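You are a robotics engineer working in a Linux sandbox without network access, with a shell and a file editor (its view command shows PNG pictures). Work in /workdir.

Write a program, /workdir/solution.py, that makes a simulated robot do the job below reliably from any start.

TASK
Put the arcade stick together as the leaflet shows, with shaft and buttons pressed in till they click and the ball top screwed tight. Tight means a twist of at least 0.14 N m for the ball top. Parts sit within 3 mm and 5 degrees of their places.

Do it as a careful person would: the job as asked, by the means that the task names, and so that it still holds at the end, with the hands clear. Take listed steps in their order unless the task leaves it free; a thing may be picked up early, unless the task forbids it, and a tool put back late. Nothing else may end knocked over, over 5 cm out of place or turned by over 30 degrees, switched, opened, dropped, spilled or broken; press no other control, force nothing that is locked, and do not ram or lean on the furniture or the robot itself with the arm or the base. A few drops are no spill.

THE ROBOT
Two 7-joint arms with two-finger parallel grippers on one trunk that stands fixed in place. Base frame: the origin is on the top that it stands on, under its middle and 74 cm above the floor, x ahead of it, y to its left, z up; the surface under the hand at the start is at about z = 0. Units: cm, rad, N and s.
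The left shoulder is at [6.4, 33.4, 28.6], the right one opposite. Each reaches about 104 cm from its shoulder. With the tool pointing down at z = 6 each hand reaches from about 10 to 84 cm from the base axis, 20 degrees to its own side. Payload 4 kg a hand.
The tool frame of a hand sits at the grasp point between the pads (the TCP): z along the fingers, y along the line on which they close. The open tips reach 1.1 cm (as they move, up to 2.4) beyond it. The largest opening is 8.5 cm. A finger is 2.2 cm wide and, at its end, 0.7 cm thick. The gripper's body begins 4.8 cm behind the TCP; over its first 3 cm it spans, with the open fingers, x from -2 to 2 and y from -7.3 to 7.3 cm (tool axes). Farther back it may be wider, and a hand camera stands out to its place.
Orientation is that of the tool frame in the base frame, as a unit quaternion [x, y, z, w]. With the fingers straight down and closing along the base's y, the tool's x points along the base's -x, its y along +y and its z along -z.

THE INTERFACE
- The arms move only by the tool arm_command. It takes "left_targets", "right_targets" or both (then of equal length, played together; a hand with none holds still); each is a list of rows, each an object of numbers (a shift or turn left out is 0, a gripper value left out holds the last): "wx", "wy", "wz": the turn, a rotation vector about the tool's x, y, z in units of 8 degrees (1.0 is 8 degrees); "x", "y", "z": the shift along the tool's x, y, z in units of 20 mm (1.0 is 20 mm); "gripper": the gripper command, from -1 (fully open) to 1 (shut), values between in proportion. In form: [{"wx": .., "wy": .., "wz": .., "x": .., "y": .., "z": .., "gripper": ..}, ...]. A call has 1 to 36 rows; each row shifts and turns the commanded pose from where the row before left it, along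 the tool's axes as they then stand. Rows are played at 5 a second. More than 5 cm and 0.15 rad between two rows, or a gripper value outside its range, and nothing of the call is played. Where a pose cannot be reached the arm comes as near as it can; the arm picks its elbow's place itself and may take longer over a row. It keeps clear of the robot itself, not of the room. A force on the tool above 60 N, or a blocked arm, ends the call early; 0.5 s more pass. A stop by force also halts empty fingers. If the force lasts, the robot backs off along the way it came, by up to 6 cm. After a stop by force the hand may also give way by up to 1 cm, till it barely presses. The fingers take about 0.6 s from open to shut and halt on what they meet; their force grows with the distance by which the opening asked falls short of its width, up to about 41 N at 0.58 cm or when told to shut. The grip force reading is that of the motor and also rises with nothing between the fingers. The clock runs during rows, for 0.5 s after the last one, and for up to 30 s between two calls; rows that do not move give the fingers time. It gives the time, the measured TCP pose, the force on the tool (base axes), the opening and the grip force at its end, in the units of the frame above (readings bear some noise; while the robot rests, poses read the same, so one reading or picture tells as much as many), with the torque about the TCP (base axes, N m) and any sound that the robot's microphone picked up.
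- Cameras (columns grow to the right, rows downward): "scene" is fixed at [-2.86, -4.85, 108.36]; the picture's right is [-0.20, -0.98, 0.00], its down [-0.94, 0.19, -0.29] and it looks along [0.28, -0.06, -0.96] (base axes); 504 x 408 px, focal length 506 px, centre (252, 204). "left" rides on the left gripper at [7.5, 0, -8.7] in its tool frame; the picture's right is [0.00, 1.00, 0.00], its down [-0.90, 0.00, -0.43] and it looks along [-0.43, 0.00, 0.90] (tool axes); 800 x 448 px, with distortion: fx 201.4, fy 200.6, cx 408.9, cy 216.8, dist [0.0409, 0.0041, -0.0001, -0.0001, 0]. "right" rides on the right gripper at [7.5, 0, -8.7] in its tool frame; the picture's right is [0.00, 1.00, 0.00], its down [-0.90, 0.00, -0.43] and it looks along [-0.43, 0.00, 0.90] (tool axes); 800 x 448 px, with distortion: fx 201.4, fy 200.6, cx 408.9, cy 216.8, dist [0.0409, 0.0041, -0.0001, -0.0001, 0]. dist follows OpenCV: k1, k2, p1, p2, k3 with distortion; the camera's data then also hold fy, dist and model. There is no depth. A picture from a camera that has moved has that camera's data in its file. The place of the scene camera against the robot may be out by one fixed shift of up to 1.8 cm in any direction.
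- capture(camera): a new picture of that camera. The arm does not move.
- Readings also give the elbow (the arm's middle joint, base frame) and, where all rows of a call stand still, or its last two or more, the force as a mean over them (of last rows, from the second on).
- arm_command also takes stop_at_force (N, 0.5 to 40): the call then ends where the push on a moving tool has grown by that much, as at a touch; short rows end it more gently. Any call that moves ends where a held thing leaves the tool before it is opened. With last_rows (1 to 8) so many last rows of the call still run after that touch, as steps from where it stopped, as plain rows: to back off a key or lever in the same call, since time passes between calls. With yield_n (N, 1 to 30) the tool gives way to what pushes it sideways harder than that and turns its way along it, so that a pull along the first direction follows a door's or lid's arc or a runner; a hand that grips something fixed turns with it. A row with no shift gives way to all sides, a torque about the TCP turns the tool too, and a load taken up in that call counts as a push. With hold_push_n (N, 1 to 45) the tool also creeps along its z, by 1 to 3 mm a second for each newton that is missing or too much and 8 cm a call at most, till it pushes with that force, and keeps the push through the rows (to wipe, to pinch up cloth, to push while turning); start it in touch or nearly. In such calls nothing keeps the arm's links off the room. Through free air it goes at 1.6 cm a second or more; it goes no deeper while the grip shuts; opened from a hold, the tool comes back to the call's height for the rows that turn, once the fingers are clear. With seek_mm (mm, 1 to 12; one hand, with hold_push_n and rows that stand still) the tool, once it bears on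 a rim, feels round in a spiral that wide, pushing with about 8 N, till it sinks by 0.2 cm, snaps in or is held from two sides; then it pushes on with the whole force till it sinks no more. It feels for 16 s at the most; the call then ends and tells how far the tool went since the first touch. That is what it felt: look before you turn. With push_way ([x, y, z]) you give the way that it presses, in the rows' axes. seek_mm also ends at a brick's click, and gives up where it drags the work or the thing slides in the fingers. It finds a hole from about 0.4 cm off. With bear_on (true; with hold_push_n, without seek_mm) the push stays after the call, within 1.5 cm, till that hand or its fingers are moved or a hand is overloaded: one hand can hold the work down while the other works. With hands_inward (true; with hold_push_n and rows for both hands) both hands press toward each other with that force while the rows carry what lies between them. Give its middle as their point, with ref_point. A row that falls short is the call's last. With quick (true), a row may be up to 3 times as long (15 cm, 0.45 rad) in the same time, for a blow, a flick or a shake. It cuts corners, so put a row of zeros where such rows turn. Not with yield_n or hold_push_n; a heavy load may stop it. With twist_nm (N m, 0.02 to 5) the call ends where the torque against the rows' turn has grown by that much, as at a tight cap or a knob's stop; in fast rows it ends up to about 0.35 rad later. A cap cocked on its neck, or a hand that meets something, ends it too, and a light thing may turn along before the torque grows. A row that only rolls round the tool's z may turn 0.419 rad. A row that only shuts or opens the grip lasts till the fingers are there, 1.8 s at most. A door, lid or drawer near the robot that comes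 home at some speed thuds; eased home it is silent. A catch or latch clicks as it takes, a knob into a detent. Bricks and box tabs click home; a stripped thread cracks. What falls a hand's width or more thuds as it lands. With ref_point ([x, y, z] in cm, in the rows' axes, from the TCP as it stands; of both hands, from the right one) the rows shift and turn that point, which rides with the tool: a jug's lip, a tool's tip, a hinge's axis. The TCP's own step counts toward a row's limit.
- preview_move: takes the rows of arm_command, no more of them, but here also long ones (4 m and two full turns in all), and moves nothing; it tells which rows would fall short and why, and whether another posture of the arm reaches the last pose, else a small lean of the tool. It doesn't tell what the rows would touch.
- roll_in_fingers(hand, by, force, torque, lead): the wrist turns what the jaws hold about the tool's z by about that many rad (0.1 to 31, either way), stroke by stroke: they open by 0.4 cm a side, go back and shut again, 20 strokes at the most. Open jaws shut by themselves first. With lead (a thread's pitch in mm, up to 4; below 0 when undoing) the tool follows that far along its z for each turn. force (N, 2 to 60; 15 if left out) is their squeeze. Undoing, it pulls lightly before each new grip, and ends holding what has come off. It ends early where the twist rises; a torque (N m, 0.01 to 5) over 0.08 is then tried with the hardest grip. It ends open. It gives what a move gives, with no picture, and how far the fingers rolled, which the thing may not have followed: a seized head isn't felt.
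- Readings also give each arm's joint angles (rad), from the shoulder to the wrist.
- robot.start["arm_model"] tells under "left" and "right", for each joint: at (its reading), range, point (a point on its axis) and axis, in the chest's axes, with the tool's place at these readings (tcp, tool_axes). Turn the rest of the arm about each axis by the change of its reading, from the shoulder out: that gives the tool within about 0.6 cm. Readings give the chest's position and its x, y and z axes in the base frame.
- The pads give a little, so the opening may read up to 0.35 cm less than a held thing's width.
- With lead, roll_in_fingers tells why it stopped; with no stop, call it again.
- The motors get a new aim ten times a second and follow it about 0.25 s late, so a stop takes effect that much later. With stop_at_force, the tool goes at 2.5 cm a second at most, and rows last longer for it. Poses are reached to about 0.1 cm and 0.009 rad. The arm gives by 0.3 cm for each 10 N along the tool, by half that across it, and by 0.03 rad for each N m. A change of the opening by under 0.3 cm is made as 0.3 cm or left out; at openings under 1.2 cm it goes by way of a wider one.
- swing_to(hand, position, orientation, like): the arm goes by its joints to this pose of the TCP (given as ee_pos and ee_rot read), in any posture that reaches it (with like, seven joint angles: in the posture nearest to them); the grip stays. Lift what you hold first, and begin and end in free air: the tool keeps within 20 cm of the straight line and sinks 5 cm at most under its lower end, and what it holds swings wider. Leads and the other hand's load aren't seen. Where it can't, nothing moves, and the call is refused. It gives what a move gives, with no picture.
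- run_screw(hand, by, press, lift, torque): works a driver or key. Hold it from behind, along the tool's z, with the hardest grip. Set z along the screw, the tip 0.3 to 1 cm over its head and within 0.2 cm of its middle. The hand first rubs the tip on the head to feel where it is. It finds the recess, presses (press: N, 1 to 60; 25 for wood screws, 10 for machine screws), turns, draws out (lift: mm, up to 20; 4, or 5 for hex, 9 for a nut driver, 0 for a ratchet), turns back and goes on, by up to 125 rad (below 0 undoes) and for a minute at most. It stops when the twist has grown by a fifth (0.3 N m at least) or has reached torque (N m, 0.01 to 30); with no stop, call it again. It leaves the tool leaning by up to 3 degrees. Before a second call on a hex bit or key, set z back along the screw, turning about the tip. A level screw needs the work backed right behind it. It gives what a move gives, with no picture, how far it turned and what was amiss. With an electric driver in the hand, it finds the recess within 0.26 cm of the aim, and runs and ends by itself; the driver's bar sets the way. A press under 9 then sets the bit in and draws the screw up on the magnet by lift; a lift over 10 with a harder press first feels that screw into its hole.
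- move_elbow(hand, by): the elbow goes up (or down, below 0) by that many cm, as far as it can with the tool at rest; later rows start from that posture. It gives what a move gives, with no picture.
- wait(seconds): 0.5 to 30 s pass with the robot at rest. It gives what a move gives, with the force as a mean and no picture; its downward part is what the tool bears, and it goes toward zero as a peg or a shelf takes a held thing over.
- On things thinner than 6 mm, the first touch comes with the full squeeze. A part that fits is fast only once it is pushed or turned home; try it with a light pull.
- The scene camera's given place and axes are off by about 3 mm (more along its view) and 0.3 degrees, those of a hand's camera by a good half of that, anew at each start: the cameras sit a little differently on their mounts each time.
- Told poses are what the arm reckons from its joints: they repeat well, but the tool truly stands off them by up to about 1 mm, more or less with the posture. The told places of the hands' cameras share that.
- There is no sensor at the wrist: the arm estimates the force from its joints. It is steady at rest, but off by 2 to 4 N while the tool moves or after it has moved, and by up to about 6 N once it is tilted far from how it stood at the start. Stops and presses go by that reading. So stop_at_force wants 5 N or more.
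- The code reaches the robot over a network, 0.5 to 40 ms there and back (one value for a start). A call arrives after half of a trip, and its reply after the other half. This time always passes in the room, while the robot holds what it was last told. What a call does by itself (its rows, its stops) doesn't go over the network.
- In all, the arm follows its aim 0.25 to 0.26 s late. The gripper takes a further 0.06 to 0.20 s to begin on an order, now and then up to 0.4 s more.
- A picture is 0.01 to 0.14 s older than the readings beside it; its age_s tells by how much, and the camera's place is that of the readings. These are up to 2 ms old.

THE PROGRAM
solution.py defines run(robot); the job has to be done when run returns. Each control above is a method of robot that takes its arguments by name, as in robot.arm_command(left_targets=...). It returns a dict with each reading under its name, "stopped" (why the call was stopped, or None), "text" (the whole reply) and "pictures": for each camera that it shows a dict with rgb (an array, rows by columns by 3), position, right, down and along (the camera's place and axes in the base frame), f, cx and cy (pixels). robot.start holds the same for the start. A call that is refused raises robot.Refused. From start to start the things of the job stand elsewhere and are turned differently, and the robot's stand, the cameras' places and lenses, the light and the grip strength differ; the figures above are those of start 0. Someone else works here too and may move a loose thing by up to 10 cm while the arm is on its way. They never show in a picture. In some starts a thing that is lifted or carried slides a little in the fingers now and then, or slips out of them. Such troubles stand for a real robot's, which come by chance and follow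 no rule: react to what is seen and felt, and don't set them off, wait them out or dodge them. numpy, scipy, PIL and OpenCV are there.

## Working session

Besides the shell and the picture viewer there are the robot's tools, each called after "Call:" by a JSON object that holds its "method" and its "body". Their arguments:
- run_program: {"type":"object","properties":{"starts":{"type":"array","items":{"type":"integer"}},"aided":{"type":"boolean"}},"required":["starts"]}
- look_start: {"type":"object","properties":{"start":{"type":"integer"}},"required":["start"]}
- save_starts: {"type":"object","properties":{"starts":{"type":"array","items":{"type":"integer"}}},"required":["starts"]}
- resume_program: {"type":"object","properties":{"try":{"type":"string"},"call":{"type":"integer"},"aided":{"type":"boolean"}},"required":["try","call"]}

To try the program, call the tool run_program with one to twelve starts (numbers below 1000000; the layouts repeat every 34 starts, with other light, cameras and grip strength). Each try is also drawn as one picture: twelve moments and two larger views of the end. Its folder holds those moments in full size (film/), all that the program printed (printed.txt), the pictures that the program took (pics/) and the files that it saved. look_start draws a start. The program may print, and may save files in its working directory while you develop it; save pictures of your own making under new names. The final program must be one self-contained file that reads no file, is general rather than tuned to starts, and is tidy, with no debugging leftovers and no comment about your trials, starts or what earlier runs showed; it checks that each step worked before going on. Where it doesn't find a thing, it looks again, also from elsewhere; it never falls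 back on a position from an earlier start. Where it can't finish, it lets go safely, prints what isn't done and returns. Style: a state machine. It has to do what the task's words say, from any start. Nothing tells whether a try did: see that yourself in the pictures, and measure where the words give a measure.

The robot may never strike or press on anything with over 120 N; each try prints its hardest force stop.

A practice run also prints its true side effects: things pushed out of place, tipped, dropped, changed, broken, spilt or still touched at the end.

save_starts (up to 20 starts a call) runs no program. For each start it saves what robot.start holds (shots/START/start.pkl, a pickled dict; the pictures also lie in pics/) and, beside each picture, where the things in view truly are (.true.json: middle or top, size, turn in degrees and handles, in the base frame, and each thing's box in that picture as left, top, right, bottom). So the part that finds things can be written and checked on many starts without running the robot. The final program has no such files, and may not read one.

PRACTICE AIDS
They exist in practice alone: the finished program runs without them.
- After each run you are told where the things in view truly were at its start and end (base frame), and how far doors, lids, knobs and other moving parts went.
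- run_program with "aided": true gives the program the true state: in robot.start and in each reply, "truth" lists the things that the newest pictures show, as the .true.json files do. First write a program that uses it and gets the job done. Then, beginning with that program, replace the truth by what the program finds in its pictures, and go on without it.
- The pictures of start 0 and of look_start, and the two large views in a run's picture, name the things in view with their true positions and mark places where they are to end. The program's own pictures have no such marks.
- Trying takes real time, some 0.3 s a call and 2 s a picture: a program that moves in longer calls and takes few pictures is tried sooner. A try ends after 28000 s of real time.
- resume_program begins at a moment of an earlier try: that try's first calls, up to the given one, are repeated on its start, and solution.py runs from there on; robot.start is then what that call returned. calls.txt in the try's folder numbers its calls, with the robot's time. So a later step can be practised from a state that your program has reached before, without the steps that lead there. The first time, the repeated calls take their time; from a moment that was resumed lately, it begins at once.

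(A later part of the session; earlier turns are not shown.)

```bash
cd /workdir; ls; cat solution.py; cat dev/lib1.py; cat dev/cam.py; cat dev/kin.py
```

```text
dev
lay.png
m.png
m0.png
m1.png
m2.png
pics
runs
shots
solution.py
start0
truth.py
import numpy as np, cv2, pickle
from scipy.spatial.transform import Rotation as Rot
DOWN=np.array([[-1,0,0],[0,1,0],[0,0,-1.]])
def Rz(a): return Rot.from_rotvec([0,0,a]).as_matrix()
def Ry(a): return Rot.from_rotvec([0,a,0]).as_matrix()
def Rx(a): return Rot.from_rotvec([a,0,0]).as_matrix()
def YAW(d): return Rz(np.radians(d))@DOWN
class Bot:
    def __init__(s,robot):
        s.r=robot; s.last=robot.start; s.c={h:s.pose(h) for h in('left','right')}
    def pose(s,h):
        return np.array(s.last[h+'_ee_pos'],float),Rot.from_quat(s.last[h+'_ee_rot']).as_matrix()
    def sync(s,h): s.c[h]=s.pose(h)
    def show(s,h,tag=''):
        l=s.last
        ex=[x for x in l['text'].split('\n') if not x.startswith(('left_','right_','chest','clock','left joints','right joints'))]
        print(tag,h[0],'t',l['clock'],'p',l[h+'_ee_pos'],'q',l[h+'_ee_rot'],'F',l[h+'_contact_force'],'T',l[h+'_wrist_torque'],'gap',l[h+'_finger_gap'],l[h+'_gripper_force'],' | '.join(ex))
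    def rows(s,p0,R0,p,R,step=3.5,rot=0.13,grip=None):
        rv=Rot.from_matrix(R0.T@R).as_rotvec()
        n=max(1,int(np.ceil(max(np.linalg.norm(p-p0)/step,np.linalg.norm(rv)/rot))))
        out=[];Rc=R0
        for i in range(n):
            d=Rc.T@(p-p0)/n/2.0; w=rv/n/np.radians(8)
            row=dict(x=float(d[0]),y=float(d[1]),z=float(d[2]),wx=float(w[0]),wy=float(w[1]),wz=float(w[2]))
            if grip is not None: row['gripper']=grip
            out.append(row); Rc=Rc@Rot.from_rotvec(rv/n).as_matrix()
        return out
    def cmd(s,h,rows,**k):
        s.last=s.r.arm_command(**{h+'_targets':rows},**k); return s.last
    def move(s,h,p,R=None,step=3.5,grip=None,quiet=False,**k):
        p0,R0=s.c[h]
        if R is None: R=R0
        p=np.array(p,float)
        rows=s.rows(p0,R0,p,R,step=step,grip=grip)
        for i in range(0,len(rows),36):
            s.cmd(h,rows[i:i+36],**k)
        s.c[h]=(p,R)
        if s.last['stopped'] or 'out of reach' in s.last['text'] or 'hold_push_n' in k: s.sync(h)
        if not quiet: s.show(h,'move')
        return s.last
    def fine(s,h,p,R=None,tol=0.05):
        p=np.array(p,float); R=s.c[h][1] if R is None else R
        s.move(h,p,R,quiet=True)
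        for i in range(4):
            pm,Rm=s.pose(h)
            if np.linalg.norm((pm-p)[:2])<tol: break
            s.c[h]=(p+0.7*(pm-p),R); s.move(h,p,R,quiet=True)
        s.show(h,'fine%d'%i)
    def snap(s,cam,name):
        r=s.r.capture(camera=cam); p=r['pictures'][cam]
        d=dict(p); d['state']={k:v for k,v in s.last.items() if k not in('pictures',)}
        d['truth']=r.get('truth'); s.truth=r.get('truth')
        pickle.dump(d,open(name+'.pkl','wb'))
        cv2.imwrite(name+'.png',p['rgb'][:,:,::-1]); return p
    def tell(s,name):
        print('   truth',[(t['centre'],t['yaw'],t['tilt']) for t in s.truth if name in t['name']])
    def grip(s,h,w):
        s.cmd(h,[dict(gripper=float(np.clip(1-2*w/8.5,-1,1)))]); s.show(h,'grip %.2f'%w)
    def swing(s,h,p,R,like=None):
        k={} if like is None else dict(like=list(like))
        s.last=s.r.swing_to(hand=h,position=[float(x) for x in p],orientation=[float(x) for x in Rot.from_matrix(R).as_quat()],**k); s.c[h]=(np.array(p,float),R); s.show(h,'swing'); print('   ',s.last[h+'_joint angles'])
import time
def run(robot):
    t0=time.time()
    b=Bot(robot)
    def both(pl,Rl,pr,Rr):
        A=b.rows(*b.c['left'],np.array(pl,float),Rl,step=4.8,rot=.145); B=b.rows(*b.c['right'],np.array(pr,float),Rr,step=4.8,rot=.145)
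        n=max(len(A),len(B)); A+=[dict(x=0)]*(n-len(A)); B+=[dict(x=0)]*(n-len(B))
        b.last=robot.arm_command(left_targets=A,right_targets=B); b.c={'left':(np.array(pl,float),Rl),'right':(np.array(pr,float),Rr)}
        if 'reach' in b.last['text'] or b.last['stopped']: b.show('left'); b.sync('left'); b.sync('right')
    for h,sg in(('left',1),('right',-1)):
        b.swing(h,[32,sg*42,34],YAW(sg*90),like=[.3,.1,0,1.6,0,1.4,1.3] if h=='right' else [-.3,.1,0,1.6,0,1.4,1.3])
    b.snap('left','L0'); b.snap('right','R0')
    both([34,12,34],YAW(90),[48,-42,34],YAW(-90)); b.snap('left','L1'); b.snap('right','R2')
    both([48,36,34],YAW(90),[34,-14,34],YAW(-90)); b.snap('left','L2'); b.snap('right','R1')
    both([16,17,34],YAW(60),[16,-20,34],YAW(-60)); b.snap('left','L3'); b.snap('right','R3')
    print(round(time.time()-t0),b.last['clock'])
import numpy as np, cv2, pickle
from scipy.spatial.transform import Rotation as Rot
DOWN=np.array([[-1,0,0],[0,1,0],[0,0,-1.]])
def Rz(a): return Rot.from_rotvec([0,0,a]).as_matrix()
def Ry(a): return Rot.from_rotvec([0,a,0]).as_matrix()
def Rx(a): return Rot.from_rotvec([a,0,0]).as_matrix()
def YAW(d): return Rz(np.radians(d))@DOWN
class Bot:
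    def __init__(s,robot):
        s.r=robot; s.last=robot.start; s.c={h:s.pose(h) for h in('left','right')}
    def pose(s,h):
        return np.array(s.last[h+'_ee_pos'],float),Rot.from_quat(s.last[h+'_ee_rot']).as_matrix()
    def sync(s,h): s.c[h]=s.pose(h)
    def show(s,h,tag=''):
        l=s.last
        ex=[x for x in l['text'].split('\n') if not x.startswith(('left_','right_','chest','clock','left joints','right joints'))]
        print(tag,h[0],'t',l['clock'],'p',l[h+'_ee_pos'],'q',l[h+'_ee_rot'],'F',l[h+'_contact_force'],'T',l[h+'_wrist_torque'],'gap',l[h+'_finger_gap'],l[h+'_gripper_force'],' | '.join(ex))
    def rows(s,p0,R0,p,R,step=3.5,rot=0.13,grip=None):
        rv=Rot.from_matrix(R0.T@R).as_rotvec()
        n=max(1,int(np.ceil(max(np.linalg.norm(p-p0)/step,np.linalg.norm(rv)/rot))))
        out=[];Rc=R0
        for i in range(n):
            d=Rc.T@(p-p0)/n/2.0; w=rv/n/np.radians(8)
            row=dict(x=float(d[0]),y=float(d[1]),z=float(d[2]),wx=float(w[0]),wy=float(w[1]),wz=float(w[2]))
            if grip is not None: row['gripper']=grip
            out.append(row); Rc=Rc@Rot.from_rotvec(rv/n).as_matrix()
        return out
    def cmd(s,h,rows,**k):
        s.last=s.r.arm_command(**{h+'_targets':rows},**k); return s.last
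    def move(s,h,p,R=None,step=3.5,grip=None,quiet=False,**k):
        p0,R0=s.c[h]
        if R is None: R=R0
        p=np.array(p,float)
        rows=s.rows(p0,R0,p,R,step=step,grip=grip)
        for i in range(0,len(rows),36):
            s.cmd(h,rows[i:i+36],**k)
        s.c[h]=(p,R)
        if s.last['stopped'] or 'out of reach' in s.last['text'] or 'hold_push_n' in k: s.sync(h)
        if not quiet: s.show(h,'move')
        return s.last
    def fine(s,h,p,R=None,tol=0.05):
        p=np.array(p,float); R=s.c[h][1] if R is None else R
        s.move(h,p,R,quiet=True)
        for i in range(4):
            pm,Rm=s.pose(h)
            if np.linalg.norm((pm-p)[:2])<tol: break
            s.c[h]=(p+0.7*(pm-p),R); s.move(h,p,R,quiet=True)
        s.show(h,'fine%d'%i)
    def snap(s,cam,name):
        r=s.r.capture(camera=cam); p=r['pictures'][cam]
        d=dict(p); d['state']={k:v for k,v in s.last.items() if k not in('pictures',)}
        d['truth']=r.get('truth'); s.truth=r.get('truth')
        pickle.dump(d,open(name+'.pkl','wb'))
        cv2.imwrite(name+'.png',p['rgb'][:,:,::-1]); return p
    def tell(s,name):
        print('   truth',[(t['centre'],t['yaw'],t['tilt']) for t in s.truth if name in t['name']])
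    def grip(s,h,w):
        s.cmd(h,[dict(gripper=float(np.clip(1-2*w/8.5,-1,1)))]); s.show(h,'grip %.2f'%w)
    def swing(s,h,p,R,like=None):
        k={} if like is None else dict(like=list(like))
        s.last=s.r.swing_to(hand=h,position=[float(x) for x in p],orientation=[float(x) for x in Rot.from_matrix(R).as_quat()],**k); s.c[h]=(np.array(p,float),R); s.show(h,'swing'); print('   ',s.last[h+'_joint angles'])
import numpy as np, cv2, pickle
def project(p,P):
    P=np.asarray(P,float); d=P-np.asarray(p['position'])
    X=d@np.asarray(p['right']);Y=d@np.asarray(p['down']);Z=d@np.asarray(p['along'])
    Z=np.where(Z<1e-3,1e-3,Z)
    x=X/Z;y=Y/Z
    k=p.get('dist',np.zeros(5)); r2=x*x+y*y
    g=1+k[0]*r2+k[1]*r2*r2+k[4]*r2**3
    xd=x*g+2*k[2]*x*y+k[3]*(r2+2*x*x); yd=y*g+k[2]*(r2+2*y*y)+2*k[3]*x*y
    return np.stack([p['f']*xd+p['cx'],p.get('fy',p['f'])*yd+p['cy']],-1)
def rectify(p,o,u,v,w,h,res):
    a,b=np.meshgrid((np.arange(int(w*res))+.5)/res,(np.arange(int(h*res))+.5)/res)
    P=np.array(o)+a[...,None]*np.array(u)+b[...,None]*np.array(v)
    m=np.clip(project(p,P),-1e4,1e4).astype(np.float32)
    return cv2.remap(p['rgb'],m[...,0],m[...,1],cv2.INTER_CUBIC)
def load(f): return pickle.load(open(f,'rb'))
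import numpy as np
from scipy.spatial.transform import Rotation as Rot
def rodr(a,t):
    K=np.array([[0,-a[2],a[1]],[a[2],0,-a[0]],[-a[1],a[0],0]])
    return np.eye(3)+np.sin(t)*K+(1-np.cos(t))*K@K
class Kin:
    def __init__(s,start,h):
        m=start['arm_model'][h]; c=np.array(start['chest position']); A=np.array(start['chest axes']).T
        s.q0=np.array(m['at']); s.rng=np.array(m['range'])
        s.pt=np.array(m['point'])@A.T+c; s.ax=np.array(m['axis'])@A.T; s.ax/=np.linalg.norm(s.ax,axis=1)[:,None]
        s.tcp=A@np.array(m['tcp'])+c; s.R0=A@np.array(m['tool_axes']).T
    def fk(s,q):
        R=np.eye(3); t=np.zeros(3); P=[];Ax=[]
        for i in range(7):
            P.append(R@s.pt[i]+t); Ax.append(R@s.ax[i])
            Ri=rodr(s.ax[i],q[i]-s.q0[i]); t=t+R@(s.pt[i]-Ri@s.pt[i]); R=R@Ri
        return R@s.tcp+t,R@s.R0,np.array(P),np.array(Ax)
    def ik(s,p,R,q,it=60,m=0.03):
        q=np.array(q,float)
        for _ in range(it):
            t,Rt,P,A=s.fk(q)
            e=np.r_[p-t,30*Rot.from_matrix(R@Rt.T).as_rotvec()]
            if np.linalg.norm(e)<0.02: return q,True
            J=np.r_[np.cross(A,t-P).T,30*A.T]
            free=np.ones(7,bool)
            for _ in range(3):
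                Jf=J*free
                dq=Jf.T@np.linalg.solve(Jf@Jf.T+4*np.eye(6),e)
                hit=((q<=s.rng[:,0]+m)&(dq<0))|((q>=s.rng[:,1]-m)&(dq>0))
                if not hit.any(): break
                free&=~hit
            dq*=min(1,0.4/max(1e-9,abs(dq).max()))
            q=np.clip(q+dq,s.rng[:,0]+m,s.rng[:,1]-m)
        return q,False
```

```bash
cd /workdir; cat dev/calib.py; cat dev/mont.py; cat truth.py; ls runs; ls runs/014_start1; cat start0/pics/000_left.json
```

```text
import sys; sys.path.insert(0,'/workdir/dev')
from cam import *
from scipy.spatial.transform import Rotation as Rot
from scipy.optimize import least_squares
from scipy.ndimage import map_coordinates, gaussian_filter1d
H=np.array([[-1.2,-.8],[2.9,.6],[7.0,.6],[11.1,-.1],[-1.2,-5.0],[2.9,-3.6],[7.0,-3.6],[11.1,-4.3],[6.8,6.8],[10.8,6.8],[-9.3,-1.2]])
RAD=np.array([1.5]*8+[1.2]*2+[1.2])
def corrected(p,d):
    A=np.array([p['right'],p['down'],p['along']]).T
    q=dict(p); q['position']=p['position']+A@d[:3]; B=A@Rot.from_rotvec(d[3:6]).as_matrix()
    q['right'],q['down'],q['along']=B.T
    if len(d)>6: q['f']=p['f']*(1+d[6]); q['fy']=p['fy']*(1+d[6])
    return q
def back(p,uv,z):
    K=np.array([[p['f'],0,p['cx']],[0,p['fy'],p['cy']],[0,0,1]])
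    n=cv2.undistortPointsIter(uv.reshape(-1,1,2),K,p['dist'],None,None,(3,20,1e-9)).reshape(-1,2)
    r=n[:,:1]*p['right']+n[:,1:]*p['down']+p['along']
    return p['position']+r*((z-p['position'][2])/r[:,2])[:,None]
def world(c,H):
    a=c[2]; u=np.array([np.cos(a),np.sin(a)]); v=np.array([-np.sin(a),np.cos(a)])
    return c[:2]+H[:,:1]*u+H[:,1:]*v
def edges(p,cen,r,z,w):
    g=p['rgb'].astype(float).mean(2)
    a=np.linspace(0,2*np.pi,36,endpoint=False); t=np.linspace(-w,w,41)
    dirs=np.c_[np.cos(a),np.sin(a),0*a]
    P=np.r_[cen,z]+dirs[:,None]*(r+t)[None,:,None]
    uv=project(p,P)
    if uv[...,0].min()<60 or uv[...,0].max()>740 or uv[...,1].min()<2 or uv[...,1].max()>243: return None
    v=map_coordinates(g,[uv[...,1],uv[...,0]],order=1)
    d=gaussian_filter1d(v,2,axis=1,order=1,mode='nearest'); k=np.clip(d.argmax(1),1,39); i=np.arange(36)
    off=.5*(d[i,k-1]-d[i,k+1])/np.minimum(d[i,k-1]-2*d[i,k]+d[i,k+1],-1e-6)
    tt=t[k]+np.clip(off,-1,1)*(t[1]-t[0])
    return project(p,np.r_[cen,z]+dirs*(r+tt)[:,None])
def run(pics,c0,freeH=False,focal=False):
    x=np.r_[np.zeros(7),c0,5.8,0,0,np.zeros(22)]
    for w in(.6,.35,.3):
        obs=[]
        for j,p in enumerate(pics):
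            q=corrected(p,x[:7]); W=world(x[7:10],H+x[13:].reshape(-1,2))
            E=[(i,edges(q,W[i],RAD[i],x[10],w)) for i in range(11)]; E=[e for e in E if e[1] is not None]
            obs.append((np.concatenate([[i]*36 for i,e in E]),np.concatenate([e for i,e in E])))
        def res(x,parts=False):
            W=world(x[7:10],H+x[13:].reshape(-1,2)); out=[];pr=[]
            for p,(ii,uv) in zip(pics,obs):
                P=back(corrected(p,x[:7]),uv,x[10])[:,:2]-W[ii]
                d=np.linalg.norm(P,axis=1); e=d-RAD[ii]-np.where(ii==10,x[12],x[11])
                out.append(e/.03)
                pr.append(np.linalg.lstsq(P/d[:,None],e,rcond=None)[0])
            if parts: return np.concatenate(out)*.03,np.array(pr)
            return np.r_[np.concatenate(out),x[:3]/.2,x[3:6]/.004,x[6]/(.02 if focal else 1e-5),x[13:]/(.3 if freeH else 1e-4)]
        x=least_squares(res,x,loss='soft_l1').x
    e,pr=res(x,True)
    np.set_printoptions(precision=3,suppress=True,linewidth=150)
    print('cam',x[:3],np.degrees(x[3:6]),'f',x[6].round(4),'case',x[7:9],np.degrees(x[9]).round(2),'z',x[10].round(3),'dr',x[11:13],'rms',np.median(abs(e)).round(3))
    print(' perview',pr.T)
    if freeH: print((H+x[13:].reshape(-1,2)).T)
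if __name__=='__main__':
  for r in('008_start0','008_start13'):
    for h in('left','right'):
        pics=[load(f'/workdir/runs/{r}/{h}{k}.pkl') for k in range(9)]
        run(pics,[33.5,-3.6,-np.pi/2],True,False)
        run(pics,[33.5,-3.6,-np.pi/2],False,True)
import sys,cv2,numpy as np
# usage: mont.py cols scale crop(x0,y0,x1,y1|-) files...
cols=int(sys.argv[1]); sc=float(sys.argv[2]); crop=sys.argv[3]
ims=[]
for f in sys.argv[4:]:
    im=cv2.imread(f)
    if crop!='-':
        x0,y0,x1,y1=map(int,crop.split(',')); im=im[y0:y1,x0:x1]
    im=cv2.resize(im,None,fx=sc,fy=sc,interpolation=cv2.INTER_CUBIC if sc>1 else cv2.INTER_AREA)
    cv2.putText(im,f.split('/')[-1][:-4],(3,14),0,.5,(255,0,255),1); ims.append(im)
h=max(i.shape[0] for i in ims); w=max(i.shape[1] for i in ims)
ims=[cv2.copyMakeBorder(i,0,h-i.shape[0],0,w-i.shape[1],0) for i in ims]
while len(ims)%cols: ims.append(ims[0]*0)
cv2.imwrite('/workdir/m.png',np.vstack([np.hstack(ims[r:r+cols]) for r in range(0,len(ims),cols)]))
import json,glob
def things(i):
    out={}
    for f in glob.glob(f'shots/{i}/pics/*.true.json'):
        for t in json.load(open(f))['things']:
            out[(t['name'],tuple(t['centre']))]=t
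    return list(out.values())
003_start2
004_start0
005_start0
006_start0
007_start0
008_start0
008_start13
009_start0
010_start0
011_start0
012_start0
013_start0
014_start1
014_start13
014_start14
014_start17
014_start19
014_start2
014_start22
014_start23
014_start24
014_start31
014_start4
014_start7
L0.pkl
L0.png
L1.pkl
L1.png
L2.pkl
L2.png
L3.pkl
L3.png
R0.pkl
R0.png
R1.pkl
R1.png
R2.pkl
R2.png
R3.pkl
R3.png
calls.txt
film
film.png
pics
printed.txt
solution.py
{"position": [38.38, -3.39, 45.48], "right": [-0.0007, 1.0, 0.0], "down": [0.9026, 0.0006, 0.4304], "along": [0.4304, 0.0003, -0.9026], "f": 201.4, "cx": 408.9, "cy": 216.8, "fy": 200.6, "dist": [0.0409, 0.0041, -0.0001, -0.0001, 0], "model": "radial", "age_s": 0.044}
```

```bash
cd /workdir; python dev/mont.py 2 1 - runs/014_start1/{L0,R0,L1,R1,L2,R2,L3,R3}.png; cp m.png m0.png; python dev/mont.py 2 1 - runs/014_start7/{L0,R0,L1,R1,L2,R2,L3,R3}.png; cp m.png m1.png
```

```text
(no output)
```

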